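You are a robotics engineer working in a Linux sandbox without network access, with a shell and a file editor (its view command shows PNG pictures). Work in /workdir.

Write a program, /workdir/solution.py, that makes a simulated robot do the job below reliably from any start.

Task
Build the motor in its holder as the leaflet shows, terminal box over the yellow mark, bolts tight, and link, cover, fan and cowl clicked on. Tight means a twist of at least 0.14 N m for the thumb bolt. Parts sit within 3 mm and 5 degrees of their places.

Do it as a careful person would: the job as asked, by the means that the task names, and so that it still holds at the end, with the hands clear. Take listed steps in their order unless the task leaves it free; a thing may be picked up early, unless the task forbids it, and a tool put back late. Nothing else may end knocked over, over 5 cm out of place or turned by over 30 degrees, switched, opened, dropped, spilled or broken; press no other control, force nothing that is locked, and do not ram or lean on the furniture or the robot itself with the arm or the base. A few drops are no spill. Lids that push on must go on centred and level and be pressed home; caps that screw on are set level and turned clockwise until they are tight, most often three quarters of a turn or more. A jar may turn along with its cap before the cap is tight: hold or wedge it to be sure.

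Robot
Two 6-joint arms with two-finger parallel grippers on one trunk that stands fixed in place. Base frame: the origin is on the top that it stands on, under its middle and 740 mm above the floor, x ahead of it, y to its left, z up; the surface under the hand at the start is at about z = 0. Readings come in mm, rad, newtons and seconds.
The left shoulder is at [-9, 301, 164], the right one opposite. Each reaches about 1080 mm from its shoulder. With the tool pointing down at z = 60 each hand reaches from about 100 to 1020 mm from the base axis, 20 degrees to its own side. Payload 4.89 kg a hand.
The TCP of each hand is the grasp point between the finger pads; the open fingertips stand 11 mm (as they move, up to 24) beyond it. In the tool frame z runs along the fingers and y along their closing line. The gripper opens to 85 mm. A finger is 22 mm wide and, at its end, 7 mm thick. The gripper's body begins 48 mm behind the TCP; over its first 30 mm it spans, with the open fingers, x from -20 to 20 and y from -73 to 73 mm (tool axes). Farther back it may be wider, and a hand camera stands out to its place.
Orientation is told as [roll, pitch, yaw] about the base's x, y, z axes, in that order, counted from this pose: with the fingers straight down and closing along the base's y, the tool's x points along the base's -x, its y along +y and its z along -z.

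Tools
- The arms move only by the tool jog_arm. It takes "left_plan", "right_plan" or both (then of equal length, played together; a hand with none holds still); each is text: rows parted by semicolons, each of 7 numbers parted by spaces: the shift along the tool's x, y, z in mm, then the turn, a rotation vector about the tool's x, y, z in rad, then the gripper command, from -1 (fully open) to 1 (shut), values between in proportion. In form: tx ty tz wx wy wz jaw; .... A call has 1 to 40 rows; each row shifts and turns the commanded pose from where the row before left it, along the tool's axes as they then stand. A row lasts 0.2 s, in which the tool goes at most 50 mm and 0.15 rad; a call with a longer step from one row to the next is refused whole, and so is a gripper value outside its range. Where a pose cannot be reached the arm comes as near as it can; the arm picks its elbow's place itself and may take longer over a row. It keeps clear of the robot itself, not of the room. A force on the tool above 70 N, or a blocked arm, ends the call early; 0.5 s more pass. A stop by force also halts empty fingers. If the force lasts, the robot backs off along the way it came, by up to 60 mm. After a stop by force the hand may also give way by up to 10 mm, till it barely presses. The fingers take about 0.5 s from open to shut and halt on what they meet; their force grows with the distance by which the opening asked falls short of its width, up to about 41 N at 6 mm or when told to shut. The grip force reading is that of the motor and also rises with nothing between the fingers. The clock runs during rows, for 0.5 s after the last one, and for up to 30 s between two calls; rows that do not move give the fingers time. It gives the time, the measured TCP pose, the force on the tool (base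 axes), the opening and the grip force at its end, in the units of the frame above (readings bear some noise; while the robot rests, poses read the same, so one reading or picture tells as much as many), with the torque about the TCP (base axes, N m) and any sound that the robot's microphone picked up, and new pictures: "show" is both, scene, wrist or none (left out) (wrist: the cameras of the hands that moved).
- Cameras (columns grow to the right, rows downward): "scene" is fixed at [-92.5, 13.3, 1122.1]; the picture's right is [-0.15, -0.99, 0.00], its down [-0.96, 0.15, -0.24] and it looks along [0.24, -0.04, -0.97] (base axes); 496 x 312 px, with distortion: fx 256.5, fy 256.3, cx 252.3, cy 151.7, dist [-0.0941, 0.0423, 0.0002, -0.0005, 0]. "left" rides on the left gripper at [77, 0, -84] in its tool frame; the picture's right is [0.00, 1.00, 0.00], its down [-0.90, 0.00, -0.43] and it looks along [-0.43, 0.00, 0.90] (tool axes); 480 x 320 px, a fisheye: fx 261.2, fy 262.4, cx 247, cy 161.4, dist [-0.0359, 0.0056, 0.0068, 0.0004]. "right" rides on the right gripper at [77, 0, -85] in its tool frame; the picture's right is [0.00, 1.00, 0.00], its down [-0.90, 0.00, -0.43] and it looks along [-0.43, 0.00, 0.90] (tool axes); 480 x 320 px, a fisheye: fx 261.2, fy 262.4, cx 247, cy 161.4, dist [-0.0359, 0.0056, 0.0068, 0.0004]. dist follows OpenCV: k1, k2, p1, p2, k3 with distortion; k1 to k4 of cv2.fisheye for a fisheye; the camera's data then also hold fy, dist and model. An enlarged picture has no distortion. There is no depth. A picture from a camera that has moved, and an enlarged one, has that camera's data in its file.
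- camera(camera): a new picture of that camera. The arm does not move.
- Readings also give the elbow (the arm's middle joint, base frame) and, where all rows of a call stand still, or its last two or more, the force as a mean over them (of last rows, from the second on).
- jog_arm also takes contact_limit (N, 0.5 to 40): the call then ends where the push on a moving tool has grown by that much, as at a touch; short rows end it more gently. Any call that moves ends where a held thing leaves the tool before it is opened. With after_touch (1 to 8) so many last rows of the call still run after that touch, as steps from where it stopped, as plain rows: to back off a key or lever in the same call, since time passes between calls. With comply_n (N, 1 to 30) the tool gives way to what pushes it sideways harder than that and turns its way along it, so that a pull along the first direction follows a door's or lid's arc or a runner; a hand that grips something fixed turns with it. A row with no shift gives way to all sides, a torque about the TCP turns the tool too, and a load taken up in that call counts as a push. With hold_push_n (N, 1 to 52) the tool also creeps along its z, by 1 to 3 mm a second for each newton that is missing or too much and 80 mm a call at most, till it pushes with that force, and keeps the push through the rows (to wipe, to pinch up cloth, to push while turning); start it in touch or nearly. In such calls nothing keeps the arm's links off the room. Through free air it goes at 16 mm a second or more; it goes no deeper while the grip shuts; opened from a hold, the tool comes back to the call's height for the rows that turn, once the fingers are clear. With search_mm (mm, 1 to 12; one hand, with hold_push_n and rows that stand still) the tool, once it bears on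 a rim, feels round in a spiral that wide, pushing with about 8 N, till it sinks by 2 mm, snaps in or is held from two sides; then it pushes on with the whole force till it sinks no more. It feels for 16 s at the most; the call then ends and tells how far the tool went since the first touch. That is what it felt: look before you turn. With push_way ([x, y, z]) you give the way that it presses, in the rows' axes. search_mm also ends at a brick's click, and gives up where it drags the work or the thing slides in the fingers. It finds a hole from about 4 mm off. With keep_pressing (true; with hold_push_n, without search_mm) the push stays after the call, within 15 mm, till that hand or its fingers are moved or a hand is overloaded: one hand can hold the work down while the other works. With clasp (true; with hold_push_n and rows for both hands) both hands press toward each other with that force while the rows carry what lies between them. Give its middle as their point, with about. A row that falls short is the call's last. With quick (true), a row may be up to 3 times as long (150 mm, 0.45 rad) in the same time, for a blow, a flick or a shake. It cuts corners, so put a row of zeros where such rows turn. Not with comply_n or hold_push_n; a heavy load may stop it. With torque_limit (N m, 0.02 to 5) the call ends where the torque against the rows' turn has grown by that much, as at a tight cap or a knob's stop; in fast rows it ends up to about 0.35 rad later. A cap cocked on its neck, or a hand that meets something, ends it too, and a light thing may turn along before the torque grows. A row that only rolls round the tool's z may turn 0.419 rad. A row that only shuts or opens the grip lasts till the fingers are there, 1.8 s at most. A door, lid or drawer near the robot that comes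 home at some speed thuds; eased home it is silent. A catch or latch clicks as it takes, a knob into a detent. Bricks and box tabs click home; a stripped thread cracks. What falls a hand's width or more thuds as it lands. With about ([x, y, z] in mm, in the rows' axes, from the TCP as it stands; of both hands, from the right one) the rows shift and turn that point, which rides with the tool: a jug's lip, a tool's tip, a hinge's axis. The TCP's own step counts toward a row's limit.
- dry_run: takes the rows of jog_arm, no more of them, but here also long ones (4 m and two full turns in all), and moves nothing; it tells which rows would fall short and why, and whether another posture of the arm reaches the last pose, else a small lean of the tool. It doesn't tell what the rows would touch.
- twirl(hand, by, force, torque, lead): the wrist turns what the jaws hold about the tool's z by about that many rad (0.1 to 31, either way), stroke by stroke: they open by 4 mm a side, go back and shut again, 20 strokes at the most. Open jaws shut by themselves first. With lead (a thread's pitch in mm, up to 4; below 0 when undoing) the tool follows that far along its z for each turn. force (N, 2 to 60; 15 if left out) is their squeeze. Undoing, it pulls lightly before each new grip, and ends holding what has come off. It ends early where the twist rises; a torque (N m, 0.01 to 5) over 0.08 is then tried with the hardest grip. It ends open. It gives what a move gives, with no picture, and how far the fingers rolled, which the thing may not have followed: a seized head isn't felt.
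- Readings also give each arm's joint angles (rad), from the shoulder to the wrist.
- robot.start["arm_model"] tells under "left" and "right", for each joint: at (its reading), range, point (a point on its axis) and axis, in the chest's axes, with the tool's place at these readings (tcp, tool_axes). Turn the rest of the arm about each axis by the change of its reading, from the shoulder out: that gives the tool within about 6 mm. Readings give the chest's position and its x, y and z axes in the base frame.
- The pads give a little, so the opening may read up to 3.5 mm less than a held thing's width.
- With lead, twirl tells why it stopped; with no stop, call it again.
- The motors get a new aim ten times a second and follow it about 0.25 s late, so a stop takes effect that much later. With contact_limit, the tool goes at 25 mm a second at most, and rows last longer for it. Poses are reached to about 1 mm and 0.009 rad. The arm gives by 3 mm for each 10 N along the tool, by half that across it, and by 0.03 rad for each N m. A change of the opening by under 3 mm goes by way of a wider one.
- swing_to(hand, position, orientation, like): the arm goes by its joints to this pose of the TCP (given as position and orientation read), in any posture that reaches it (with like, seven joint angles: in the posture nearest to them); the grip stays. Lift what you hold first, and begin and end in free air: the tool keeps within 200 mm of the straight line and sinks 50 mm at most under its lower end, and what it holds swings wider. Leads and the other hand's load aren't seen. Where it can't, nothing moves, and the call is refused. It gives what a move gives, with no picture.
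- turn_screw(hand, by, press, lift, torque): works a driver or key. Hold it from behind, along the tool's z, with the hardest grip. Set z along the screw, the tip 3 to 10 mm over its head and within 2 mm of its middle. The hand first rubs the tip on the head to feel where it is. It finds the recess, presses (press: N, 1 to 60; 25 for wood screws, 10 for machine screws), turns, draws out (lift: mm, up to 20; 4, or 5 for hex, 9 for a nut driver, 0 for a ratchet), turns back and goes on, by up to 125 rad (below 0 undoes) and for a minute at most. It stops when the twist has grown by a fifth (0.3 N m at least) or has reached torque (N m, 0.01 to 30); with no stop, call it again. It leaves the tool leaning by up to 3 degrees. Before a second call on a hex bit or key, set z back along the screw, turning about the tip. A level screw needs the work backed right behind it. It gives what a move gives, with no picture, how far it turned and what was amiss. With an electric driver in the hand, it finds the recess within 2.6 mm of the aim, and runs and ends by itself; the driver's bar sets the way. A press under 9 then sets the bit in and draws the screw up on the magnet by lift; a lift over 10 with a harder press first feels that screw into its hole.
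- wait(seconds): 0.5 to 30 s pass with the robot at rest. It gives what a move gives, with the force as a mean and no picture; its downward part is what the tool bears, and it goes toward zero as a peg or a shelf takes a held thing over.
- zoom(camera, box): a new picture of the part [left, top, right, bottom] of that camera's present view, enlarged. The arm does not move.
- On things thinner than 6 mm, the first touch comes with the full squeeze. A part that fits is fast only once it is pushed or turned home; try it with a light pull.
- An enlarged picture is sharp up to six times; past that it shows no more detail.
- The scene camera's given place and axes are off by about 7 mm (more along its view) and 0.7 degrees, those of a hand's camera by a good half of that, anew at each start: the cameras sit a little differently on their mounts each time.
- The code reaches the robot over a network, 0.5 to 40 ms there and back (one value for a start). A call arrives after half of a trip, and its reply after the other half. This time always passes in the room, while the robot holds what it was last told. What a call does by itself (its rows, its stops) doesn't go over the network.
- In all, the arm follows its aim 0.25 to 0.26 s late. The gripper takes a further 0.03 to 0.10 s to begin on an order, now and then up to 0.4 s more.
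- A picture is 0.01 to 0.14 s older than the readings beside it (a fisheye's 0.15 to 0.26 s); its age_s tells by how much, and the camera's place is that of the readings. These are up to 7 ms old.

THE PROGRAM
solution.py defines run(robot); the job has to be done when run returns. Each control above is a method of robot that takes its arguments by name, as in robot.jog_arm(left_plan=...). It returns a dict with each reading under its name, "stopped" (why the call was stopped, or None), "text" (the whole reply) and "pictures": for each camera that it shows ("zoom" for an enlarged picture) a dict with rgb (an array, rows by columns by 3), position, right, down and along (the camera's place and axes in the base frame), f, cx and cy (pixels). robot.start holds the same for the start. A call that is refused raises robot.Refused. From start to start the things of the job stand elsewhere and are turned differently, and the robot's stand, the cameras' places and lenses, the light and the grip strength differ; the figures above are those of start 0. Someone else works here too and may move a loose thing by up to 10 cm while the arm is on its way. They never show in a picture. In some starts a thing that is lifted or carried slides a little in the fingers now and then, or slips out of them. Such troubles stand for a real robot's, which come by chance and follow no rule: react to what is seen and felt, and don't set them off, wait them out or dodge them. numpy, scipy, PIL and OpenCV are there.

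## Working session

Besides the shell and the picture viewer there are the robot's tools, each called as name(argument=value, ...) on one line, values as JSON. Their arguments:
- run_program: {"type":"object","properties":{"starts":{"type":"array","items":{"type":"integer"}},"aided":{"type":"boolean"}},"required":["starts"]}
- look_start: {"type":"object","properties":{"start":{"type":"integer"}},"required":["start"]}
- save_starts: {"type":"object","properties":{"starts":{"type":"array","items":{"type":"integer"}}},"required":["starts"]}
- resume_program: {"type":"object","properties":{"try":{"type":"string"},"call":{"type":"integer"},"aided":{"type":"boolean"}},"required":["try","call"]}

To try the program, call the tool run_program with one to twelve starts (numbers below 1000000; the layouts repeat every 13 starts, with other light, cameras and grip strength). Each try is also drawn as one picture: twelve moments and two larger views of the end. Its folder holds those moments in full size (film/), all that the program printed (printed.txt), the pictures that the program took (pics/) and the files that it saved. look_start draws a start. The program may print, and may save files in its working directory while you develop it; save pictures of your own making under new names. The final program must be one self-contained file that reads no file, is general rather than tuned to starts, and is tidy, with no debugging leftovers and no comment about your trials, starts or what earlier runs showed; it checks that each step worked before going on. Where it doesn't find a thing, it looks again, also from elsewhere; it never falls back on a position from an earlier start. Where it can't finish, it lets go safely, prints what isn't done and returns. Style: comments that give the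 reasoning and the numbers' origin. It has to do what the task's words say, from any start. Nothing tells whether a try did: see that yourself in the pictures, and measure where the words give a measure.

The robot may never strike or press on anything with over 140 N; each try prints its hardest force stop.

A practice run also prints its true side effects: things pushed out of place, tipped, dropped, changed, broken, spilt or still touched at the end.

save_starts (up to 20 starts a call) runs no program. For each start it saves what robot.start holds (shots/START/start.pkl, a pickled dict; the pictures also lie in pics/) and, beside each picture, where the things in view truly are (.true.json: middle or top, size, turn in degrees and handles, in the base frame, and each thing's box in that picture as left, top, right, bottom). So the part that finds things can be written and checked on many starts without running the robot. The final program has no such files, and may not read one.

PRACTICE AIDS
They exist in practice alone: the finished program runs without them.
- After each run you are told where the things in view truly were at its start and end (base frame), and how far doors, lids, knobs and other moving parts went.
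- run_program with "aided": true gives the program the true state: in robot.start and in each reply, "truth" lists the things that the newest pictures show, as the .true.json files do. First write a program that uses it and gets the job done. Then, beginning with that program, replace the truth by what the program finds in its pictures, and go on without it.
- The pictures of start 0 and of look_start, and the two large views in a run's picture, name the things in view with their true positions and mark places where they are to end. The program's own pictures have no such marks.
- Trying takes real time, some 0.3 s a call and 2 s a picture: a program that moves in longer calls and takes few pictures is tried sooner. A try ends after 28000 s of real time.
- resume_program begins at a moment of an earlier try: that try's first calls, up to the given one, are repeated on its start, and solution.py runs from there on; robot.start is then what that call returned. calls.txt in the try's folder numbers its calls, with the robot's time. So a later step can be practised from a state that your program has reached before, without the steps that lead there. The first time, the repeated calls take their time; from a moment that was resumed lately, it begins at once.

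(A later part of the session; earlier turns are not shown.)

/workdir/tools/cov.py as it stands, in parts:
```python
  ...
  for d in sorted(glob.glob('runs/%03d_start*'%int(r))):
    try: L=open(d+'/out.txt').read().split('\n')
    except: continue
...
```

```bash
cd /workdir && sed -n 1,340p src/f_job.py
```

```text
# ---------------------------------------------------------------------------
# The job
# ---------------------------------------------------------------------------

# One way to handle a part. grip: the tool's pose in the part's frame; target: where the part is
# put; drop: how far above the target it is let go; purpose: one of the four below.
Handling = collections.namedtuple('Handling', 'arm turn width grip target drop purpose cost')
FIT, TURN_OVER, STAND, LAY = 'fit it', 'turn it over', 'stand it on the table', 'lay it down as it lay'
SEAT_FORCE, CLICK_FORCE = 8, 18     # N; the catches take at 6 to 12


def cheapest_first(ways):
    return sorted(ways, key=lambda way: way.cost)


def tip_corners(width):
    """The corners of the fingertips in the tool frame, opened to go round this width."""
    return [[x, y * (width / 2 + 12), tip_reach(width)] for x in (-11, 11) for y in (-1, 1)]


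class Job(Bench):

    def __init__(self, robot):
        super().__init__(robot)
        self.held = None        # the pose of the part in the hand, in the tool frame
        self.tight = False
        self.unmended = 0       # catches that came open and would not take again

    def seat(self, part):
        """Where the part has to go: its ideal seat, moved along with its host where they meet."""
        ideal = self.holder @ part.seat
        if part.host is None:
            return ideal
        mouth = part.host.play @ raised(ideal, part.entry)
        return pose(*mouth[:2, 3], ideal[2, 3], yaw_of(mouth))

    def seats(self, part):
        """The seat at each of the ways round that the part may sit in it."""
        return [self.seat(part) @ pose(yaw=spin * DEG) for spin in range(0, 360, part.shape.period or 30)]

    def off_seat(self, part, T):
        """How far the part at T is from its seat: sideways, upward, and its turn from the nearest
        of the ways round that look alike."""
        seat, period = self.seat(part), part.shape.period * DEG
        offset = apply(T - seat, part.shape.middle)
        return norm(offset[:2]), offset[2], period and wrap(yaw_of(T) - yaw_of(seat), period)

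    def in_seat(self, part, T, within=np.inf):
        """True if it is in its seat, however well, or over it by no more than this."""
        aside, high, _ = self.off_seat(part, T)
        return aside < 4 and -6 < high < within and (part.stands or tilt_of(T) < 30 * DEG)

    def is_home(self, part, T):
        """Within the task's 3 mm and 5 degrees by a margin; the bolts need the ears within 2 degrees."""
        aside, high, turn = self.off_seat(part, T)
        return aside < 2.5 and abs(high) < 1.5 and tilt_of(T) < 2.5 * DEG and abs(turn) < 1.7 * DEG

    def open_catches(self):
        """How many of the fitted parts are not clicked on: a catch snaps as it takes and pops as it lets go."""
        heard = ''.join(arm.heard for arm in self.arms)
        fitted = sum(p.click for p in self.parts if p.play is not None)
        return fitted - heard.count('snap') + heard.count('pop') - self.unmended

    # Choosing a grip

    def awkwardness(self, arm, part, T, width):
        """A cost for having the open hand at T, and for the way down to it."""
        hand, around = hand_balls(width + 12), self.around(arm)
        clearance = min(arm.clearance(raised(T, dz), hand, around) for dz in (0, 50, 100))
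        if clearance < -5:
            return np.inf
        balls = arm.outer_balls(T, hand)
        room = self.room(np.vstack([balls + [0, 0, dz, 0] for dz in (0, 15, 30, 50, 75)]), part)
        if room < -2:
            return np.inf
        return max(35 - clearance, 0) ** 2 / 8 + 4 * max(15 - room, 0) + 1000 * (room < 1)

    def handlings(self, part, place, grips, targets, purpose):
        """The ways to bring the part from a place to one of the targets with one of the grips."""
        costs, ways = {}, []

        def cost_at(arm, T, width):
            key = arm, width, fingerprint(T)
            if key not in costs:
                costs[key] = self.awkwardness(arm, part, T, width)
            return costs[key]

        for (tool, width, turn, cost), arm in itertools.product(grips, self.arms):
            cost += {STAND: 150, LAY: 400}.get(purpose, 0)
            cost += 25 * (arm is not self.arm) + 30 * part.tried.count((arm, turn))
            pick = place @ tool
            if any(way.cost < cost - 120 for way in ways) or abs(pick[2, 1]) > 0.3 or pick[2, 2] > -0.6:
                continue
            pick = raised(pick, max(1.5 - apply(pick, tip_corners(width))[:, 2].min(), 0))      # clear of the table
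            grip, cost = inv(place) @ pick, cost + cost_at(arm, pick, width)
            drop = max(part.drop + part.top.tips - apply(grip, tip_corners(width))[:, 2].min(), 0)
            for target in targets if cost < np.inf else ():
                to_put = cost_at(arm, raised(target, drop * (purpose == FIT) + 5) @ grip, width)
                if to_put < 1000 and apply(target @ grip, tip_corners(width))[:, 2].min() > -1:
                    turning = np.abs(np.diff([arm.coordinates(T)[3] for T in (arm.aim, pick, target @ grip)]))
                    ways.append(Handling(arm, turn, width, grip, target, drop, purpose, cost + to_put + turning.sum()))
        return cheapest_first(ways)

    def free_spots(self, part):
        """The roomiest place of the table on either side of the holder, each at eight yaws."""
        robot = np.vstack([self.around(arm) for arm in self.arms])

        def roominess(T):
            point = np.array([[*T[:2, 3], 10, 0]])
            return min(self.room(point, part, 70), gap(point, robot) - 50)

        spots = [max((self.holder @ pose(side * x, y) for x in range(110, 260, 20) for y in range(60, -140, -20)),
                     key=roominess) for side in (-1, 1)]
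        return [T @ pose(yaw=yaw * DEG) for T in spots for yaw in range(0, 360, 45)]

    def detours(self, part):
        """Handlings that stand the part on a free spot, or lay it there with room for a proper grip.
        To stand up what lies on its side, the hand has to lean by 45 degrees."""
        spots = self.free_spots(part)
        rest = part.shape.resting(pose(*-part.place[:3, 3]) @ part.place)
        beds = [T @ rest for T in spots if self.room(moved_balls(T @ rest, part.balls()), part) > 5]
        grips = list(part.proper_grips((45, -45) if abs(rest[2, 2]) < 0.5 else (0,)))
        next_ways = [way for T in beds for way in self.handlings(part, T, grips, [T], LAY)[:1]]
        beds = [way.target for way in cheapest_first(next_ways)[:6]] or beds
        ways = self.handlings(part, part.place, part.rough_grips(), beds, LAY)
        if part.stands and not part.overturned():
            ways += self.handlings(part, part.place, part.proper_grips(), spots, STAND)
        return ways

    def options(self, part):
        """The handlings, the best first. A part that is hard to get at, or lies so that no grip suits
        its seat, takes a detour. An overturned one has only to be picked up."""
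        if part.overturned():
            ways = self.handlings(part, part.place, part.proper_grips(), [part.place], TURN_OVER)
        else:
            ways = self.handlings(part, part.place, part.proper_grips(), self.seats(part), FIT)
        yield from (way for way in ways if way.cost < 200)
        yield from cheapest_first(ways + self.detours(part))

    def can_reach(self, part, T, way):
        self.take(way.arm)
        way.arm.opening = way.width + 12
        above = self.above(part, T, way)
        return self.can_travel(above, *way.arm.path([T @ way.grip], 6, start=above))

    def choose(self, part):
        """The best handling that dry_run agrees to."""
        barred = set()
        for way in self.options(part):
            ends = {(way.arm, fingerprint(T @ way.grip)): T for T in (part.place, way.target)}
            if barred.isdisjoint(ends):
                barred.update(key for key, T in ends.items() if not self.can_reach(part, T, way))
            if barred.isdisjoint(ends):
                part.tried.append((way.arm, way.turn))
                return way
        self.lose(part)     # it, or what seems to be in the way, may have been misjudged
        raise Trouble('neither hand can get at it')

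    def above(self, part, T, way):
        """The tool over the part at T, with a good view of it past the fingers."""
        tool = at_height(T @ way.grip, max(part.shape.top(T) + 45, 72))
        while self.room(moved_balls(tool, hand_balls(way.width + 12))) < 14:
            tool = raised(tool, 10)
        return tool

    # Seeing a part

    def look_at(self, part, T, reach):
        shape = part.shape
        return self.look(apply(T, [0, 0, 0.65 * shape.height]), max(shape.radius, 0.45 * shape.height) + reach + 4)

    def match(self, views, part, guesses, reach, shift, lift, tilt=0.0, turn=0.0):
        """The part's pose in close pictures, and the share of its edges met: 0.5 to 0.95 for a true
        match, under 0.2 where there is nothing. The last four arguments tell how far the pose may
        change in each way."""
        upright_and_round = not part.shape.period and tilt_of(guesses[0]) < 20 * DEG
        spread = [shift, shift, lift, tilt, tilt, 0 if upright_and_round else turn]
        return locate(views, part.shape, guesses, reach, spread, self.things(part))

    def proppings(self, part, lead):
        """The poses near the lead in which the part leans on the motor with one end on the table."""
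        motor = [(HOLDER, self.holder)] + [(p.shape, p.place) for p in self.parts if p.play is not None]
        points = np.pad(part.shape.surface[::3], ((0, 0), (0, 1)))
        for yaw, tilt in itertools.product(range(0, 360, 6), range(20, 161, 4)):
            outward = self.holder @ pose(yaw=yaw * DEG)
            T, room = outward @ pose(130) @ part.shape.resting(pose(pitch=-tilt * DEG)), 1
            while room > 0:
                T = pose(*-(room + 1) * outward[:3, 0]) @ T
                room = min(shape.room(at, moved_balls(T, points)) for shape, at in motor)
            if norm(apply(T - lead, part.shape.middle)[:2]) < 80:
                yield T

    def identify(self, part, views, lead):
        """The part's pose in close pictures of the lead's surroundings, and the share of its edges met."""
        shape, others, steepest = part.shape, self.things(part), max(map(tilt_of, part.rests(True))) + 25 * DEG

        def trust(T):       # the few edges of a mostly hidden pose are easily met by chance
            showing = np.median([shape.showing(view, T, others) for view in views])
            return 1 if self.in_seat(part, T) else min(showing / 0.7, 1)

        def fit(guesses, reach):        # what comes within 2.5 mm of the table rests on it
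            T, share = self.match(views, part, guesses, reach, reach, reach, 0.15, 0.15)
            if -8 < shape.bottom(T) < 2.5:
                T, share = self.match(views, part, [raised(T, -shape.bottom(T))], 2, 2, 0, 0.05, 0.05)
            return T, share * trust(T)

        def possible_fits(groups):
            return [(T, share) for T, share in (fit(guesses, 12) for guesses in groups if guesses)
                    if tilt_of(T) < steepest and shape.bottom(T) > -3 and shape.painted(views, T) > 0.25
                    and (self.unclaimed(part, raised(T, 4)) or self.in_seat(part, T))]

        def weigh(T):       # fitted to each picture alone, since they disagree by some tenths of a mm
            fits = [self.match([view], part, [T], 1, 1, 0.5, 0.02, 0.02) for view in views]
            evidence = sum(shape.evidence(view, at, others) for view, (at, _) in zip(views, fits))
            return evidence * shape.painted(views, T), T, np.median([share for _, share in fits]) * trust(T)

        # What lies on something looks like a part on the table farther along the line of sight.
        groups = [shape.turnings(lead, 8)]
        for view in views[::2]:
            for _, T in self.sightings(part, [(view, apply(lead, shape.middle))], 100, True)[:5]:
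                ray = view.camera[:3, 3] - apply(T, shape.middle)
                groups.append([pose(*ray * z / ray[2]) @ T for z in range(0, 90, 17)])
        fits = possible_fits(groups)
        if not part.stands and all(share < 0.55 for _, share in fits):
            fits += possible_fits([list(self.proppings(part, lead))])
        if not fits:
            return None, 0
        # That tells where it is. How it lies is told by weighing all the ways against each other.
        best = max(fits, key=lambda found: found[1])[0]
        spot = pose(*apply(best, shape.middle)[:2], shape.bottom(best))
        groups = [[T] for T in shape.lookalikes(best)] + [shape.turnings(spot @ T, 10) for T in part.rests(True)[1:]]
        poses = [best] + [fit(guesses, 3)[0] for guesses in groups]
        poses = [T for T in poses if tilt_of(T) < steepest and shape.bottom(T) > -3]
        evidence, best, share = max(map(weigh, poses), key=lambda found: found[0])
        for angle in 20, 10, 10, 5:     # a middling match may be leaning on something
            if 0.3 < share < 0.8:
                tilted = weigh(fit(shape.tiltings(best, angle), 3)[0])
                if tilted[0] > 1.1 * evidence:
                    evidence, best, share = tilted
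        return best, share

    def inspect(self, part, lead):
        """The part's pose near the lead, however it lies and on whatever, or None. One picture
        cannot tell that, so it is looked at from four sides; twice, if it was at their border."""
        shape = part.shape
        for _ in range(2):
            at = apply(lead, shape.middle)
            self.take(max(self.arms, key=lambda arm: len(self.stands(arm, at)) * (1.6 if arm is self.arm else 1)))
            lead, share = self.identify(part, self.look_round(at, max(shape.radius, shape.height / 2) + 50), lead)
            if share < 0.25 or norm(apply(lead, shape.middle) - at) < 35:
                break
        return lead if share > (0.37 if shape is ROTOR else 0.5) else None      # bare steel mirrors the table

    def search(self, part):
        """Follow the leads to a part; if there are none, look over the whole table for some.
        That does not show a part that has fallen onto the motor, so its seat is the last lead."""
        if not part.leads:
            self.survey()
            if part.shape in self.disturbed:
                part.leads.append(self.seat(part))
        while part.leads:
            lead, part.place = part.leads.pop(0), None
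            part.place = self.inspect(part, lead)
            if part.place is None:
                part.dead_ends.append(apply(lead, part.shape.middle))
            else:
                part.leads = []
        if part.place is None:
            raise Trouble('it was not found')

    def lose(self, part, *leads):
        part.place, part.play, part.leads = None, None, list(leads)
        self.disturbed.add(part.shape)

    def sight_loose(self, part):
        """Find out exactly where the part is, from just above it."""
        view = self.look_at(part, part.place, 14)
        guesses = part.shape.turnings(part.place, 6) if tilt_of(part.place) < 3 * DEG else [part.place]
        T, share = self.match([view], part, guesses, 14, 10, 0, turn=0.2)
        if share < 0.33:
            part.dead_ends.append(apply(part.place, part.shape.middle))
            self.lose(part)
            raise Trouble('it is not where it was seen')
        part.place = T

    def sight_slid(self, part, held, before):
        """The part's pose in the tool frame now, given a picture of it held as it was picked up.
        Both pictures get the same fit, so its errors cancel. Mostly a part slides up or down, or
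        rolls between the pads. One camera tells a roll or a long slide less well, so these have to fit better."""
        now, width = self.look_at(part, self.arm.measured() @ held, 8), self.arm.width()
        pads = now.tool @ pose(z=tip_reach(width) - 8)
        turns = range(-6, 7, 3) if part.shape.period and width > 50 else [0]

        def fit(shift, pitches, handicap):
            freedom = shift, 4, 0.03 * any(pitches), 0.08 * any(turns)
            T, first = self.match([before], part, [before.tool @ held], 1, *freedom)
            unmoved = now.tool @ inv(before.tool) @ T
            guesses = [raised(pads @ pose(pitch=pitch * DEG) @ inv(pads) @ unmoved, dz) @ pose(yaw=turn * DEG)
                       for pitch in pitches for turn in turns for dz in range(-10, 7, 2)]
            T, share = self.match([now], part, guesses, 1 + 2 * shift, *freedom)
            shown, due = (part.shape.drawn(now, at, ())[2].sum() for at in (T, unmoved))
            share *= shown / max(shown, due, 1)     # a pose must not win by hiding edges
            handicap += 0.02 * norm(apply(T - unmoved, part.shape.middle))
            return first - share + handicap, inv(now.tool) @ T @ inv(unmoved) @ now.tool @ held

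        # Light and background alone change the share by up to 0.15. If nothing fits, it has not moved.
        answers = fit(0.3, [0], 0), fit(width / 20, range(-12, 13, 3), 0.17), (0.45, held)
        return min(answers, key=lambda answer: answer[0])[1]

    def sight_fitted(self, part):
        """True if the part that was let go in its seat shows there. One picture tells height poorly,
        so that is taken as it was felt. Only a ring, which was dropped, is checked for it: its four
        circles tell it to 0.5 mm."""
        view = self.look_at(part, part.place, 8)
        if part.drop:
            T, share = self.match([view], part, [raised(part.place, dz) for dz in (0, 3, 6, 10)], 6, 3, 3, 0.1)
        else:
            T, share = self.match([view], part, part.shape.turnings(part.place, 3), 3, 2, 0, 0.02, 0.03)
        home = share > 0.5 and self.is_home(part, T)
        if home:
            part.place = T
        return home

    # Handling a part

    def check_hold(self, way):
        if not self.arm.holds(way.width):
            raise Trouble('it is not in the fingers (%.1f mm)' % self.arm.width())

    def grip(self, part, way):
        arm, T = self.arm, part.place @ way.grip
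        self.held = inv(way.grip)
        arm.settle(at_height(T, arm.aim[2, 3] - 5))
        if arm.lower(T[2, 3], step=3) and arm.aim[2, 3] > T[2, 3] + 4:
            raise Trouble('the fingers met something')
        too_low = (T - arm.measured())[2, 3]
        if too_low > 1:     # the fingertips would land before the part does
            arm.move(raised(arm.aim, too_low))
        arm.set_opening(0)
        self.check_hold(way)
```

```bash
cd /workdir && sed -n 340,640p src/f_job.py; cat dev/hooks.py dev/drop.py dev/stage.py; cat tools/ed.py tools/mkdrop.py
```

```text
        self.check_hold(way)
        part.dead_ends = []
        # The fingers centre the part and turn it square; along their faces it stays where it was.
        self.held[[0, 2], 3] = (inv(arm.measured()) @ part.place)[[0, 2], 3]

    def insert(self, part, way, picture):
        """Bring the held part to its seat, given a picture of it as gripped. It is in when it has sunk
        far enough and has clicked or, if it has no catch, has not sunk beside its hole."""
        arm, picked, sounds = self.arm, self.held, len(self.arm.heard)
        force = CLICK_FORCE if part.click else SEAT_FORCE

        def is_in():
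            aside, high, _ = self.off_seat(part, arm.measured() @ self.held)
            if part.click:
                return 'snap' in arm.heard[sounds:] and high < way.drop + 8
            return aside < 7 and high < way.drop + 2.5

        def has_unlatched():        # the cover must not be clicked on over a loose link
            return part.click and self.open_catches() > 0

        def hover():
            self.travel(raised(way.target, part.entry + 18) @ inv(self.held), (part, self.held))
            self.check_hold(way)
            self.held = self.sight_slid(part, picked, picture)

        hover()
        for _ in range(3):
            home = way.target @ inv(self.held)
            arm.settle(raised(home, part.entry + 4))
            arm.lower(home[2, 3] - 4)
            self.check_hold(way)
            if not has_unlatched():
                arm.press(force)
            if not is_in() and not has_unlatched():
                arm.feel_in(force + 2)
            if is_in():
                return
            arm.move(at_height(arm.aim, home[2, 3] + part.entry + 18), step=6)
            if has_unlatched():
                raise Trouble('it pushed another part out of its catch')
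            hover()
        raise Jam('it would not go in')

    def hand_over(self, part, way):
        """Right an overturned part: this hand swings inward until it points up, over the middle of
        the table, and the other takes the part from above. Gives the handling to go on with, and a free spot."""
        giver, taker, held = self.arm, self.other(self.arm), self.held
        meeting, aside = giver.polar(-56 * DEG, 420, 480), taker.polar(-50 * DEG, 250, 580)
        swing = [meeting @ pose(pitch=angle * DEG) for angle in range(0, 205, 6)]
        swing = swing[:np.argmin([tilt_of(T @ held) for T in swing]) + 1]
        # The hands grip across each other; their 22 mm wide fingers pass only on a wider part.
        width = part.top.widths.get((way.turn + 90) % 360, way.width)
        tips = part.top.tips if way.width > 23 else max(part.top.tips, part.under.tips + 1)
        grips = [pose(0, 0, tips + tip_reach(width), (way.turn + turn) * DEG) @ DOWN for turn in (-90, 90)]
        grip = min(grips, key=lambda grip: abs(taker.posture(swing[-1] @ held @ grip)['twist']))
        self.travel(meeting, (part, held))
        taker.opening = width + 14
        taker.move(*taker.parking_way()[::-1], aside)
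        try:
            if giver.follow(swing + swing[-1:]):
                raise Trouble('the hand could not turn it over')
            T = giver.measured() @ held @ grip
            taker.move(at_height(T, aside[2, 3]))
            taker.settle(raised(T, 25))
            taker.lower(T[2, 3], step=3)
            taker.set_opening(0)
            if not taker.holds(width):
                taker.set_opening(width + 14)
                raise Trouble('the other hand missed it')
            giver.set_opening(way.width + 14)
        finally:
            taker.move(at_height(taker.aim, aside[2, 3]), aside, step=30)
            giver.follow(swing[np.argmax([T[:3, 2] @ giver.aim[:3, 2] for T in swing])::-1])
            self.arm, idle = (giver, taker) if taker.opening else (taker, giver)
            idle.opening = 85
            idle.move(*idle.parking_way())
        self.held = inv(grip)
        spot, seat = (min(places, key=lambda T: self.awkwardness(taker, part, T @ grip, width))
                      for places in (self.free_spots(part), self.seats(part)))
        target, purpose = (spot, STAND) if part.stands else (seat, FIT)
        return Handling(taker, None, width, grip, target, 0, purpose, 0), spot

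    def set_down(self, part, place):
        arm, T = self.arm, place @ inv(self.held)
        self.travel(raised(T, 50), (part, self.held))
        arm.settle(raised(T, 36))
        arm.lower(T[2, 3] - 4)
        if arm.aim[2, 3] > T[2, 3] + 5:     # it has missed its pin or its hole in a rack
            arm.feel_in(10)
        part.place = place

    def put_back(self, part, origin):
        try:
            self.set_down(part, origin)
        except Trouble:     # it is better set down on the spot than dropped
            self.arm.lower(0)
        part.leads = [self.arm.measured() @ self.held]

    def let_go(self, width):
        """Open a little, and rise until there is room to open wide."""
        arm, swept = self.arm, np.vstack([hand_balls(opening) for opening in range(10, 86, 15)])
        arm.set_opening(width + 10)
        T = raised(arm.aim, 30)
        while self.room(moved_balls(T, swept)) < 14:
            T = raised(T, 5)
        arm.move(T, step=20)
        arm.set_opening(85)

    def carry(self, part, way):
        """Pick the part up and put it where the handling says. If that fails while it is held, it
        is put back. If it fell, it will be looked for where it was picked and under the hand."""
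        origin = part.place
        try:
            self.grip(part, way)
            if part.click and self.in_seat(part, origin, 3):        # its catch may hold, and would lift the motor
                self.arm.press(CLICK_FORCE)
                return
            picture = self.look_at(part, origin, 8)
            self.arm.move(raised(self.arm.aim, 40), step=12)        # off its pin or out of its hole
            self.check_hold(way)
            if way.purpose == TURN_OVER:
                way, origin = self.hand_over(part, way)
                picture = self.look_at(part, self.arm.measured() @ self.held, 8)
            if way.purpose == FIT:
                self.insert(part, way, picture)
                part.place = way.target
            else:
                self.set_down(part, way.target)
                if way.purpose == LAY:      # it may roll or tip
                    part.leads = [way.target]
        except Trouble:
            below = self.arm.aim @ self.held
            below = way.target if self.in_seat(part, below) else at_height(below, 0)
            self.lose(part, *[below][:int(norm((below - origin)[:2, 3]) > 50)], origin)
            if self.arm.holds(way.width):
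                self.put_back(part, origin)
            raise
        finally:
            self.let_go(way.width)

    def tamp(self, part):
        """Press a ring down with the fingertips, on both sides of the shaft. True if they get down
        to where its top should be, and no farther."""
        arm = self.arm
        arm.opening = 13
        T = pose(*apply(part.place, [0, 0, part.shape.height + tip_reach(13)]), yaw_of(arm.aim @ DOWN)) @ DOWN
        arm.settle(at_height(T, arm.aim[2, 3] + 10))
        arm.lower(T[2, 3] - 4)
        arm.press(10)
        high = (arm.aim - T)[2, 3]
        self.let_go(3)
        return -3 < high < 1

    def attempt(self, part):
        """One go at a part. True once it is fitted."""
        if part.place is None or part.leads:
            self.search(part)
        if self.is_home(part, part.place) and not part.click:
            return True
        if part.drop and self.in_seat(part, part.place):        # a ring there needs only tamping
            part.place = self.seat(part)
        else:
            way, expected = self.choose(part), part.place
            self.travel(self.above(part, part.place, way))
            self.sight_loose(part)
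            turned = norm(as_vector(inv(expected) @ part.place)[3:]) > 15 * DEG
            if turned or not self.can_reach(part, part.place, way):
                return False        # it lies otherwise than the grip was chosen for
            self.carry(part, way)
            if not self.in_seat(part, part.place):
                return False
        if not (self.sight_fitted(part) or part.click or part.drop and self.tamp(part)):
            self.lose(part, part.place)
            raise Trouble('it does not sit right')
        return True

    # The bolts

    def over_bolt(self, bolt):
        """Bring the open fingers round the bolt's head, in the middle of the widest turn that the
        hand has room for there, and give that turn. Their tips stay over the rear shield's rim."""
        arm, hand, around = self.arm, hand_balls(30), self.around(self.arm)
        x, y, top = apply(bolt.place, [0, 0, BOLT.height])
        poses = [pose(x, y, top - 7 + tip_reach(20), yaw * DEG) @ DOWN for yaw in range(0, 360, 10)]
        poses.sort(key=lambda T: arm.coordinates(T)[3])
        runs = itertools.groupby(poses, key=lambda T: arm.clearance(T, hand, around) > 15)
        free = max((list(run) for clear, run in runs if clear), key=len, default=[])
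        if len(free) < 12:
            raise Trouble('the %s hand has no room to turn it' % arm.side)
        T = free[len(free) // 2]
        arm.opening = 32
        self.travel(raised(T, 30))
        arm.settle(raised(T, 12))
        if arm.lower(T[2, 3], step=3) and arm.aim[2, 3] > T[2, 3] + 2:
            raise Trouble('the fingers met something')
        return (len(free) - 2) * 10 * DEG

    def run_down(self, bolt):
        """Give the bolt 3.5 of its 4 turns (1 mm each) in long strokes with a light grip."""
        arm, total = self.arm, 3.5 * 2 * np.pi
        strokes = int(np.ceil(total / self.over_bolt(bolt)))
        sweep = total / strokes

        def roll(angle, sink=0.0, **options):
            n = int(np.ceil(abs(angle) / 0.4))
            return arm.follow([arm.aim @ pose(0, 0, sink * i / n, angle * i / n) for i in range(1, n + 1)], **options)

        for stroke in range(strokes):
            roll(-sweep if stroke else -sweep / 2)
            arm.set_opening(15.5)
            stop = roll(sweep, sweep / (2 * np.pi), torque_limit=0.2)
            arm.set_opening(29)
            if stop:
                break
        self.let_go(20)
        bolt.place = raised(bolt.place, -3.5)

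    def tighten(self, bolt):
        """Turn the bolt until it takes 0.2 N m: the 0.14 asked for, and twice the reading's noise
        on top. Gives how far it still turned."""
        arm = self.arm
        self.over_bolt(bolt)
        reply = arm.call('twirl', hand=arm.side, by=9, force=15, torque=0.2, lead=1.0)
        arm.aim = arm.measured()
        self.let_go(20)
        if 'torque asked for' not in (reply['stopped'] or ''):
            raise Trouble('the %s is not tight yet' % bolt.name)
        return float(reply['fingers rolled'])

    def fasten(self, bolts):
        """One bolt done up alone levers the rear shield out of its seat, so both are run down first.
        Then they are tightened in turn until one of them no longer gives."""
        high, other_is_tight = list(bolts), False
        for bolt in bolts * 6:
            try:
                while high:
                    self.run_down(high.pop())
                self.tight = abs(self.tighten(bolt)) < 0.3 and other_is_tight
                other_is_tight = True
            except Trouble as trouble:
                print(trouble)
                other_is_tight = False
            if self.tight:
                return
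        raise Trouble('the bolts do not get tight')

    # The whole of it

    def advance(self, part):
        """Have a go at a part. If it jams on the part fitted just before, that is seen to first."""
        part.goes += 1
        if part.goes > 10:
            raise Trouble('the %s could not be fitted' % part.name)
        try:
            if self.attempt(part):
                spin = yaw_of(part.place) - yaw_of(self.seat(part)) - self.off_seat(part, part.place)[2]
                part.play = part.place @ inv(self.holder @ part.seat @ pose(yaw=spin))
                print('%s: fitted' % part.name)
        except (Trouble, self.robot.Refused) as trouble:
            print('%s: %s' % (part.name, trouble))
            if isinstance(trouble, Jam) and part.host is self.parts[self.parts.index(part) - 1]:
                self.lose(part.host, part.host.place)

    def mend_catches(self):
        """A part stays where it is when its catch lets go, and the sound does not tell which it was.
        So the outermost part on each host is pressed on again, until one snaps."""
        for part in {p.host: p for p in self.parts if p.click and p.play is not None}.values():
            if self.open_catches() > 0:
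                print('a catch has come open: pressing the %s on again' % part.name)
                part.play = None
                self.advance(part)
        self.unmended += max(self.open_catches(), -self.unmended)

    def build(self):
        bolts = [p for p in self.parts if p.shape is BOLT]
        while loose := [p for p in self.parts if p.play is None]:
            if self.tight or bolts[-1] in loose:
                self.advance(loose[0])
            else:
                self.fasten(bolts)
                print('bolts: tight')
            self.mend_catches()

    def undone(self):
        return (['fitting the ' + p.name for p in self.parts if p.play is None]
                + ['tightening the bolts'] * (not self.tight) + ['closing a catch that came open'] * self.unmended)

    def stand_clear(self):
        if self.arm:
            self.arm.follow(self.arm.path([at_height(self.arm.aim, max(self.arm.aim[2, 3], 300))]))


def run(robot):
    job = Job(robot)
    try:
        job.build()
    except (Trouble, robot.Refused) as trouble:
        print('Stopped: %s.' % trouble)
    job.stand_clear()
    print('Not done: %s.' % ', '.join(job.undone()) if job.undone() else 'The motor is built.')

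# ---- development only: log every fit ----
_locate=locate
_fits=None
_quiet=[]
nm=lambda s:[k for k,v in globals().items() if v is s][0]
_idf=Job.identify
_ids=[]
def _id(s,part,views,lead):
    _quiet.append(1);t=_time.process_time()
    try: T,share=_idf(s,part,views,lead)
    finally: _quiet.pop()
    _ids.append(dict(kind='inspect',part=s.parts.index(part),ns=[v.n for v in views],lead=lead,T=T,share=share,mounts={a.side:a.mount for a in s.arms},holder=s.holder,leaflet=s.leaflet,racks={nm(k):P for k,P in s.racks.items()},places=[p.place for p in s.parts],plays=[p.play for p in s.parts]))
    _pickle.dump(_ids,open('ids.pkl','wb'))
    print('  IDENT %d #%d'%(len(_ids)-1,views[0].n),part.name,'share %.2f'%share,T is not None and (apply(T,part.shape.middle).round(1),round(tilt_of(T)/DEG),T[:2,2].round(1)),'cpu %.0f'%(_time.process_time()-t))
    return T,share
Job.identify=_id
def locate(views,shape,guesses,reach,spread,others=()):
    global _fits
    t=_time.process_time()
    T,share=_locate(views,shape,guesses,reach,spread,others)
    if _quiet: return T,share
    f=_sys._getframe(1);job=f.f_locals['self'];part=f.f_locals.get('part');g=f.f_back if part else f
    why=g.f_code.co_name if g.f_code.co_name[0]!='<' and g.f_code.co_name!='fit' else g.f_back.f_code.co_name
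    _fits=_fits or open('fits.pkl','wb')
    _pickle.dump(dict(n=views[0].n,ns=[v.n for v in views],why=why,part=part and part.name,shape=nm(shape),guesses=guesses,reach=reach,spread=spread,others=[(nm(s),P) for s,P in others],T=T,share=share,mount=views[0].mount,holder=job.holder),_fits);_fits.flush()
    print('  FIT #%d'%views[0].n,why,nm(shape),'share %.2f'%share,'mid',apply(T,shape.middle).round(1),'tilt %.1f yaw %.0f'%(tilt_of(T)/DEG,yaw_of(T)/DEG),'d',apply(T-guesses[0],shape.middle).round(1),'cpu %.1f'%(_time.process_time()-t))
    return T,share
_look=Bench.look
def _l(s,*a):
    v=_look(s,*a);v.n=s.robot.n;return v
Bench.look=_l
_cal=Bench.calibrate
def _c(s):
    _cal(s);print('  CAL',s.arm.side,as_vector(inv(MOUNT)@s.arm.mount)*[1,1,1,57.3,57.3,57.3],s.holder[:2,3],yaw_of(s.holder)/DEG)
Bench.calibrate=_c
_as=Bench.assign
def _a(s,loose,found):
    _as(s,loose,found);print('  ASSIGN',' '.join('%s%s%s'%(p.name.split()[-1],None if p.place is None else apply(p.place,p.shape.middle).round().astype(int).tolist(),'?'*len(p.leads)) for p in loose).replace(', ',','))
Bench.assign=_a
_in=Job.inspect
def _i(s,part,lead):
    T=_in(s,part,lead);tr=[(t['centre'],t['tilt']) for t in s.robot.truth if part.name.split()[-1] in t['name'].split()[-1] and (t['name']==part.name or 'shield' not in t['name'])]
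    print('  INSPECT',part.name,'lead',apply(lead,part.shape.middle).round(),'->',T is not None and (apply(T,part.shape.middle).round(1).tolist(),round(tilt_of(T)/DEG)),'true',tr);return T
Job.inspect=_i
_ch=Job.choose
def _c2(s,part):
    t=_time.process_time();w=_ch(s,part);g=w.grip
    print('  CHOOSE',part.name,s.arm.side,w.turn,{FIT:'',STAND:'STAND',LAY:'LAY w%.0f'%w.width,TURN_OVER:'OVER'}[w.purpose],'lean %.0f'%(tilt_of(part.place@g@DOWN)/DEG),'drop %.1f'%w.drop,'cost %.0f %.0f'%(s.awkwardness(s.arm,part,part.place@g,w.width),s.awkwardness(s.arm,part,raised(w.target,w.drop+5)@g,w.width)),'cpu %.1f'%(_time.process_time()-t));return w
Job.choose=_c2

# ---- development only: let parts go in mid-air, to practise picking them up again ----
_TAB={(-240.2, -1198.0, 963.7): (126, ['pop', 'prop5', 'head9']), (-93.9, -20.1, 1102.0): (129, ['pop', 'fake', 'prop9', 6]), (-300.3, -56.2, 1451.6): (130, ['pop', 'head10', 5]), (-77.9, -96.5, 1154.5): (135, ['prop5', 8, 11]), (-93.9, -0.5, 836.2): (138, ['pop', 'prop10', 3, 12]), (-124.1, -80.1, 1168.2): (139, [5, 9, 4, 7]), (-106.9, -75.0, 1105.0): (140, [5, 10, 8, 1]), (-99.8, -0.5, 831.5): (141, [6, 9, 0, 4]), (-103.3, -3.2, 829.1): (142, [5, 6, 8, 2]), (-175.2, -141.2, 1106.8): (143, [3, 10, 11, 7]), (-398.6, -35.3, 1452.3): (144, [5, 9, 6, 12]), (-56.5, -68.7, 1107.7): (145, [4, 8, 10, 1])}
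_travel=Bench.travel
def _tr(s,goal,load=None):
    if not hasattr(s,'_drops'):
        seed,s._drops=_TAB.get(tuple(round(float(c),1) for c in s.robot.start['pictures']['scene']['position']),(0,[]));s._rng=np.random.default_rng(seed)
    if load and _sys._getframe(1).f_code.co_name=='hover' and s.parts.index(load[0]) in s._drops:
        s._drops.remove(s.parts.index(load[0]));arm=s.arm
        poses=arm.path(s.route(goal,load),30);k=int(s._rng.integers(1,len(poses)-1))
        print('  TESTDROP',load[0].name,'row',k,'of',len(poses),poses[k][:3,3])
        w=arm.width();rows=list(arm.plan(poses[:k+2]).values())[0].split(';')
        rows[k:]=[r.rsplit(' ',1)[0]+' %.3f'%(1-(w+14)/42.5) for r in rows[k:]]
        arm.call('jog_arm',**{arm.side+'_plan':';'.join(rows)});arm.aim=arm.measured();arm.set_opening(0)
        raise Trouble('let go for practice')
    return _travel(s,goal,load)
Bench.travel=_tr

# ---- development only: stage rare troubles, to practise the recovery ----
_insert=Job.insert
def _ins(s,part,way,picture):
    arm=s.arm
    if part.name=='cover' and 'pop' in s._drops:
        s._drops.remove('pop')
        def lower(z,step=1.6):
            del arm.lower
            H=at_height(arm.aim,z+13)
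            if arm.lower(z+13): return True
            for a in 0,45,-45,90,-90,180,0:
                for r in 2,3,4,5,6:
                    arm.follow([pose(*(s.holder@pose(yaw=a*DEG))[:2,1]*-r)@H]*2)
                    if s.open_catches()>0: break
                arm.move(H)
                if s.open_catches()>0: print('  TESTPOP',a,r);return True
            return arm.lower(z)
        arm.lower=lower
    if part.name=='rear shield' and 'fake' in s._drops:
        s._drops.remove('fake');arm.heard+='pop';print('  TESTFAKE')
    return _insert(s,part,way,picture)
Job.insert=_ins
_carry=Job.carry
def _car(s,part,way):
    k=s.parts.index(part);origin=part.place
    if 'head%d'%k in s._drops and way.purpose==FIT and tilt_of(way.grip@DOWN)<.05:
        s._drops.remove('head%d'%k);keep=part.top,part.under
        s.grip(part,way);s.arm.move(raised(s.arm.aim,40),step=12)
        s.held=s.held@pose(z=77,pitch=np.pi);part.top,part.under=Hold(part.under.widths,32),Hold(None,13)
        try:
            w,spot=s.hand_over(part,way._replace(turn=(-way.turn)%360))
            s.set_down(part,spot);s.let_go(6);print('  TESTHEAD',spot[:2,3])
        finally: part.top,part.under=keep
        s.lose(part,origin);raise Trouble('let go for practice')
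    if 'prop%d'%k in s._drops:
        s._drops.remove('prop%d'%k)
        P=[raised(T,1) for T in s.proppings(part,s.holder@pose(0,60)) if 22<tilt_of(T)/DEG<34 and abs((inv(s.holder)@T)[0,3])<50 and (inv(s.holder)@T)[1,3]>0]
        P=[P[i] for i in s._rng.permutation(len(P))[:4]]
        ways=s.handlings(part,origin,part.proper_grips((0,12,-12,24,-24)),[T@pose(yaw=y*DEG) for T in P for y in range(0,360,30)],LAY)
        way=[w for w in ways if w.arm is s.arm and abs((w.target@w.grip)[2,1])<.1][0]
        s.travel(s.above(part,origin,way));_carry(s,part,way);print('  TESTPROP',apply(way.target,part.shape.middle),tilt_of(way.target)/DEG)
        s.lose(part,at_height(way.target,0),origin);raise Trouble('let go for practice')
    return _carry(s,part,way)
Job.carry=_car

def sub(p,*pairs):
    p='/workdir/src/'+p if '/' not in p else p
    s=open(p).read()
    for a,b in zip(pairs[::2],pairs[1::2]):
        assert s.count(a)==1,(p,a,s.count(a))
        s=s.replace(a,b)
    open(p,'w').write(s)
def between(p,a,b,new):
    p='/workdir/src/'+p if '/' not in p else p
    s=open(p).read();i=s.index(a);j=s.index(b,i) if b else len(s)
    open(p,'w').write(s[:i]+new+s[j:])
# mkdrop.py start:part,part ... -> dev/drop.py
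import sys,pickle,os
tab={}
for a in sys.argv[1:]:
    s,ps=a.split(':');st=pickle.load(open(f'/workdir/shots/{s}/start.pkl','rb'))
    tab[tuple(round(float(c),1) for c in st['pictures']['scene']['position'])]=(int(s)+int(os.environ.get('SEED',0)),[int(p) if p.isdigit() else p for p in ps.split(',')])
print(tab)
open('/workdir/dev/drop.py','w').write('''
# ---- development only: let parts go in mid-air, to practise picking them up again ----
_TAB=%r
_travel=Bench.travel
def _tr(s,goal,load=None):
    if not hasattr(s,'_drops'):
        seed,s._drops=_TAB.get(tuple(round(float(c),1) for c in s.robot.start['pictures']['scene']['position']),(0,[]));s._rng=np.random.default_rng(seed)
    if load and _sys._getframe(1).f_code.co_name=='hover' and s.parts.index(load[0]) in s._drops:
        s._drops.remove(s.parts.index(load[0]));arm=s.arm
        poses=arm.path(s.route(goal,load),30);k=int(s._rng.integers(1,len(poses)-1))
        print('  TESTDROP',load[0].name,'row',k,'of',len(poses),poses[k][:3,3])
        w=arm.width();rows=list(arm.plan(poses[:k+2]).values())[0].split(';')
        rows[k:]=[r.rsplit(' ',1)[0]+' %%.3f'%%(1-(w+14)/42.5) for r in rows[k:]]
        arm.call('jog_arm',**{arm.side+'_plan':';'.join(rows)});arm.aim=arm.measured();arm.set_opening(0)
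        raise Trouble('let go for practice')
    return _travel(s,goal,load)
Bench.travel=_tr
'''%tab)
```

```bash
cd /workdir && for f in runs/0[2-4]*_start*/out.txt; do grep -H -A12 "CHOOSE.*\(STAND\|lean 4[0-9]\)" $f 2>/dev/null | grep -E "CHOOSE.*(STAND|lean 4[0-9])" ; done | sed 's/runs\///; s/\/out.txt//; s/cpu.*//' | grep -v "LAY" | awk '$1>="030"' | cut -c1-110 | head -90
```

```text
031_start38:  CHOOSE rotor left 180  lean 45 drop 7.8 cost 0 30 
031_start38:  CHOOSE first bolt right 0  lean 45 drop 7.8 cost 0 0 
031_start39:  CHOOSE second bolt right 180  lean 45 drop 7.8 cost 0 0 
031_start40:  CHOOSE rotor right 180  lean 45 drop 7.8 cost 23 30 
031_start40:  CHOOSE rotor left 0  lean 45 drop 7.8 cost 0 30 
031_start42:  CHOOSE sleeve left 0  lean 45 drop 11.8 cost 0 49 
031_start43:  CHOOSE rotor right 0  lean 45 drop 7.8 cost 1060 30 
031_start45:  CHOOSE cover right 0 RELOCATE lean 45 drop 0.0 cost 0 0 
031_start45:  CHOOSE second bolt right 0  lean 45 drop 7.8 cost 55 0 
032_start47:  CHOOSE rotor right 180  lean 45 drop 7.8 cost 88 30 
033_start44:  CHOOSE cover left 0 RELOCATE lean 45 drop 0.0 cost 21 0 
034_start26:  CHOOSE link right 180 STAND lean 0 drop 0.0 cost 45 0 
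034_start26:  CHOOSE link left 90 STAND lean 45 drop 0.0 cost 0 0 
034_start26:  CHOOSE cover left 0 STAND lean 45 drop 0.0 cost 181 0 
034_start30:  CHOOSE rotor right 180  lean 45 drop 7.8 cost 9 30 
034_start35:  CHOOSE link right 180 STAND lean 47 drop 0.0 cost 0 0 
034_start38:  CHOOSE link right 180 STAND lean 44 drop 0.0 cost 0 0 
034_start39:  CHOOSE link right 180 STAND lean 12 drop 0.0 cost 35 0 
034_start39:  CHOOSE rotor left 180  lean 44 drop 7.8 cost 0 30 
034_start41:  CHOOSE link right 180 STAND lean 12 drop 0.0 cost 57 0 
034_start41:  CHOOSE sleeve left 180  lean 45 drop 11.8 cost 0 49 
034_start41:  CHOOSE sleeve left 0  lean 44 drop 11.8 cost 0 49 
034_start45:  CHOOSE cover right 180 STAND lean 12 drop 0.0 cost 43 0 
034_start45:  CHOOSE rotor left 0  lean 45 drop 7.8 cost 0 30 
034_start45:  CHOOSE first bolt right 30  lean 48 drop 7.9 cost 28 0 
040_start26:  CHOOSE link right 180 STAND lean 12 drop 0.0 cost 35 0 
040_start30:  CHOOSE rotor left 0  lean 45 drop 7.8 cost 0 30 
040_start38:  CHOOSE link left 270  lean 43 drop 0.0 cost 0 46 
040_start38:  CHOOSE link left 270  lean 44 drop 0.0 cost 0 47 
040_start38:  CHOOSE link left 270  lean 43 drop 0.0 cost 0 45 
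040_start38:  CHOOSE link left 90  lean 42 drop 0.0 cost 56 44 
040_start38:  CHOOSE link left 270  lean 45 drop 0.0 cost 9 47 
040_start38:  CHOOSE link right 270  lean 45 drop 0.0 cost 0 50 
040_start39:  CHOOSE link right 180 STAND lean 0 drop 0.0 cost 52 0 
040_start39:  CHOOSE rotor right 180  lean 45 drop 7.8 cost 5 30 
040_start39:  CHOOSE rotor right 330  lean 45 drop 7.8 cost 3 30 
040_start40:  CHOOSE rotor left 0  lean 45 drop 7.8 cost 46 30 
040_start40:  CHOOSE rotor right 180  lean 45 drop 7.8 cost 0 30 
040_start41:  CHOOSE link right 180 STAND lean 12 drop 0.0 cost 52 0 
040_start41:  CHOOSE link right 0 STAND lean 45 drop 0.0 cost 0 0 
040_start42:  CHOOSE rotor right 0  lean 45 drop 7.8 cost 18 30 
040_start43:  CHOOSE link right 0 STAND lean 45 drop 0.0 cost 0 0 
040_start44:  CHOOSE rotor right 0  lean 45 drop 7.8 cost 28 30 
```

```bash
cd /workdir && cat tools/brief.sh tools/seg.sh; sed -n 1,200p tools/mock.py
```

```text
# brief.sh RUN [starts]
r=$(printf %03d $1); shift
for d in $( [ $# -gt 0 ] && for s in "$@"; do echo runs/${r}_start$s; done || ls -d runs/${r}_start*); do echo "== ${d#*start}"; grep -v -E '^   #|FIT|CAL|ASSIGN|IDENT|: fitted|bolts: tight|is built|real time|let go for practice' $d/out.txt | grep -v -E 'CHOOSE [a-z ]+ (left|right) [0-9]+  lean (0|12) ' | sed -E 's/; the commanded pose.*//; s/ cpu [0-9.]+$//; s/  +/ /g; s/\.0\b//g; s/, /,/g' | cut -c1-170; done
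# seg.sh RUN START pattern before after
grep -B$4 -A$5 -m1 -- "$3" runs/$(printf %03d $1)_start$2/out.txt | sed -E 's/head pan, tilt: \[[^]]*\]//; s/ T \[[^]]*\]//; s/jog_a //; s/, /,/g; s/\.0\b//g; s/ +/ /g' | cut -c1-${6:-190}
exec(open('/workdir/tools/common.py').read())
HOLD={s:max(out['holder'],key=lambda c:c[0])[1] for s,out,th,_ in pickle.load(open('/workdir/tmp/det.pkl','rb'))}
TH={s:th for s,out,th,_ in pickle.load(open('/workdir/tmp/det.pkl','rb'))}
HOLD[1]=pose(198.25,20.1,0,-1.569);TH[1]=truth0(1)+[dict(name='fan cowl',centre=[183,-325,12],foot_top_z=[0,25],yaw=0)]
class Fake:
    Refused=ValueError
    def __init__(s,l):
        s.start=pickle.load(open(f'/workdir/shots/{l}/start.pkl','rb'));s.rows=0;s.lf=(999,0)
        s.T={a:Arm(s,a,s.start).measured() for a in('left','right')};s.w={'left':85,'right':85};s.wd={}
    def rep(s):
        r=dict(stopped=None,text='',heard=s.__dict__.pop('snd',None))
        for a,T in s.T.items():
            r[a+'_position']=T[:3,3];r[a+'_orientation']=Rotation.from_matrix((T@DOWN)[:3,:3]).as_euler('xyz');r[a+'_grip_width']=s.w[a]
        return r
    def jog_arm(s,**k):
        a='left' if 'left_plan' in k else 'right'
        for row in k[a+'_plan'].split(';'):
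            v=np.array(row.split(),float);assert norm(v[:3])<=50 and (norm(v[3:6])<=.15 or norm(v[3:5])<1e-4 and abs(v[5])<.419),v
            s.T[a]=s.T[a]@nudge(v[:6]);s.w[a]=max((1-v[6])*42.5,s.wd.get(a,0));s.rows+=1
            if s.J.leaflet is not None:
                A=Arm(s,a,s.start);P=A.posture(s.T[a]);s.lf=min(s.lf,(LEAFLET.room(s.J.leaflet,A.outer_balls(s.T[a],hand_balls(s.w[a]))),round(s.T[a][2,3])))
            assert s.T[a][2,2]>0 or abs(Arm(s,a,s.start).posture(s.T[a])['twist'])<172*DEG
        return s.rep()
    def twirl(s,**k):return dict(s.rep(),stopped='the twist at the wrist rose to the torque asked for',**{'fingers rolled':0.1})
    def dry_run(s,**k):
        assert len(list(k.values())[0].split(';'))<=40
        return dict(text='ok')
class MJ(Job):
    def survey(s):
        th=list(TH[s.l]);s.holder=s.W@HOLD[s.l]
        for p in s.parts:
            t=[t for t in th if KIND.get(t['name']) is p.shape][0];th=[u for u in th if u['name']!=t['name'] or norm(np.subtract(u['centre'],t['centre']))>5];p.place=s.W@tpose(t)
            if not p.shape.period:p.place=pose(*p.place[:3,3])
        s.leaflet=([tpose(t)@pose(0,-94,4,roll=55*DEG) for t in truth0(s.l) if t['name']=='leaflet']+[s.holder@pose(-106,178,4,3*DEG,roll=55*DEG)])[0]
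        s.infer_racks();assert len(s.racks)==2
        for arm in s.arms:
            s.take(arm)
            for n in (0,1):s.travel(s.station(arm,n))
            s.log.append(str(len(s.look_round(apply(s.holder,[0,-4,25]),90)))+'/%d'%len(s.stands(arm,apply(s.holder,[0,-4,25]))))
    def look(s,*a):return None
    def sight_loose(s,p):pass
    def inspect(s,p,lead):return lead
    def sight_slid(s,p,h,b):return h
    def sight_fitted(s,p):return True
    def attempt(s,p):
        if s.holder is None:s.survey()
        if REST and not p.tried:
            r=p.rests(True);k=min(REST,len(r)-1) if REST>0 else -1
            xy=p.place[:2,3] if not p.floor else s.free_spots(p)[0][:2,3] if p.drop else s.racks[BLOCK][:2,3]+[-70,0]
            p.place=pose(*xy,0,np.random.rand()*7)@r[k]
        return Job.attempt(s,p)
    def insert(s,p,w,pic):
        if p.click:s.robot.snd='snap'
        return Job.insert(s,p,w,pic)
    def hand_over(s,p,w):
        s.robot.wd[s.other(s.arm).side]=p.top.widths.get((w.turn+90)%360,w.width);return Job.hand_over(s,p,w)
    def choose(s,part):
        w=Job.choose(s,part);g=w.grip;s.robot.wd[s.arm.side]=w.width
        s.log.append('%s%s%s%s:%.0f/%.0f'%(part.name.split()[-1][:3],s.arm.side[0].upper(),{FIT:'',STAND:'*',LAY:'~',TURN_OVER:'@'}[w.purpose],'^%.0f'%(tilt_of(g@DOWN)/DEG) if tilt_of(g@DOWN)>.01 else '',s.awkwardness(s.arm,part,part.place@g,w.width),s.awkwardness(s.arm,part,raised(w.target,w.drop+5)@g,w.width)));return w
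REST=int(os.environ.get('REST',0))
if __name__=='__main__':
  for l in map(int,sys.argv[1:]) if sys.argv[1:] else range(13):
    t=time.process_time();R=Fake(l);J=R.J=MJ(R);J.l=l;J.log=[];J.W=np.eye(4)
    import io,contextlib
    o=io.StringIO()
    try:
        with contextlib.redirect_stdout(o):J.build()
    except Trouble as e: J.log.append('TROUBLE '+str(e))
    print(l,'rows',R.rows,'leaf %.0f@%d'%R.lf,'cpu %.0f'%(time.process_time()-t),' '.join(J.log),[x for x in o.getvalue().split('\n') if x and 'fitted' not in x and 'tight' not in x])
```

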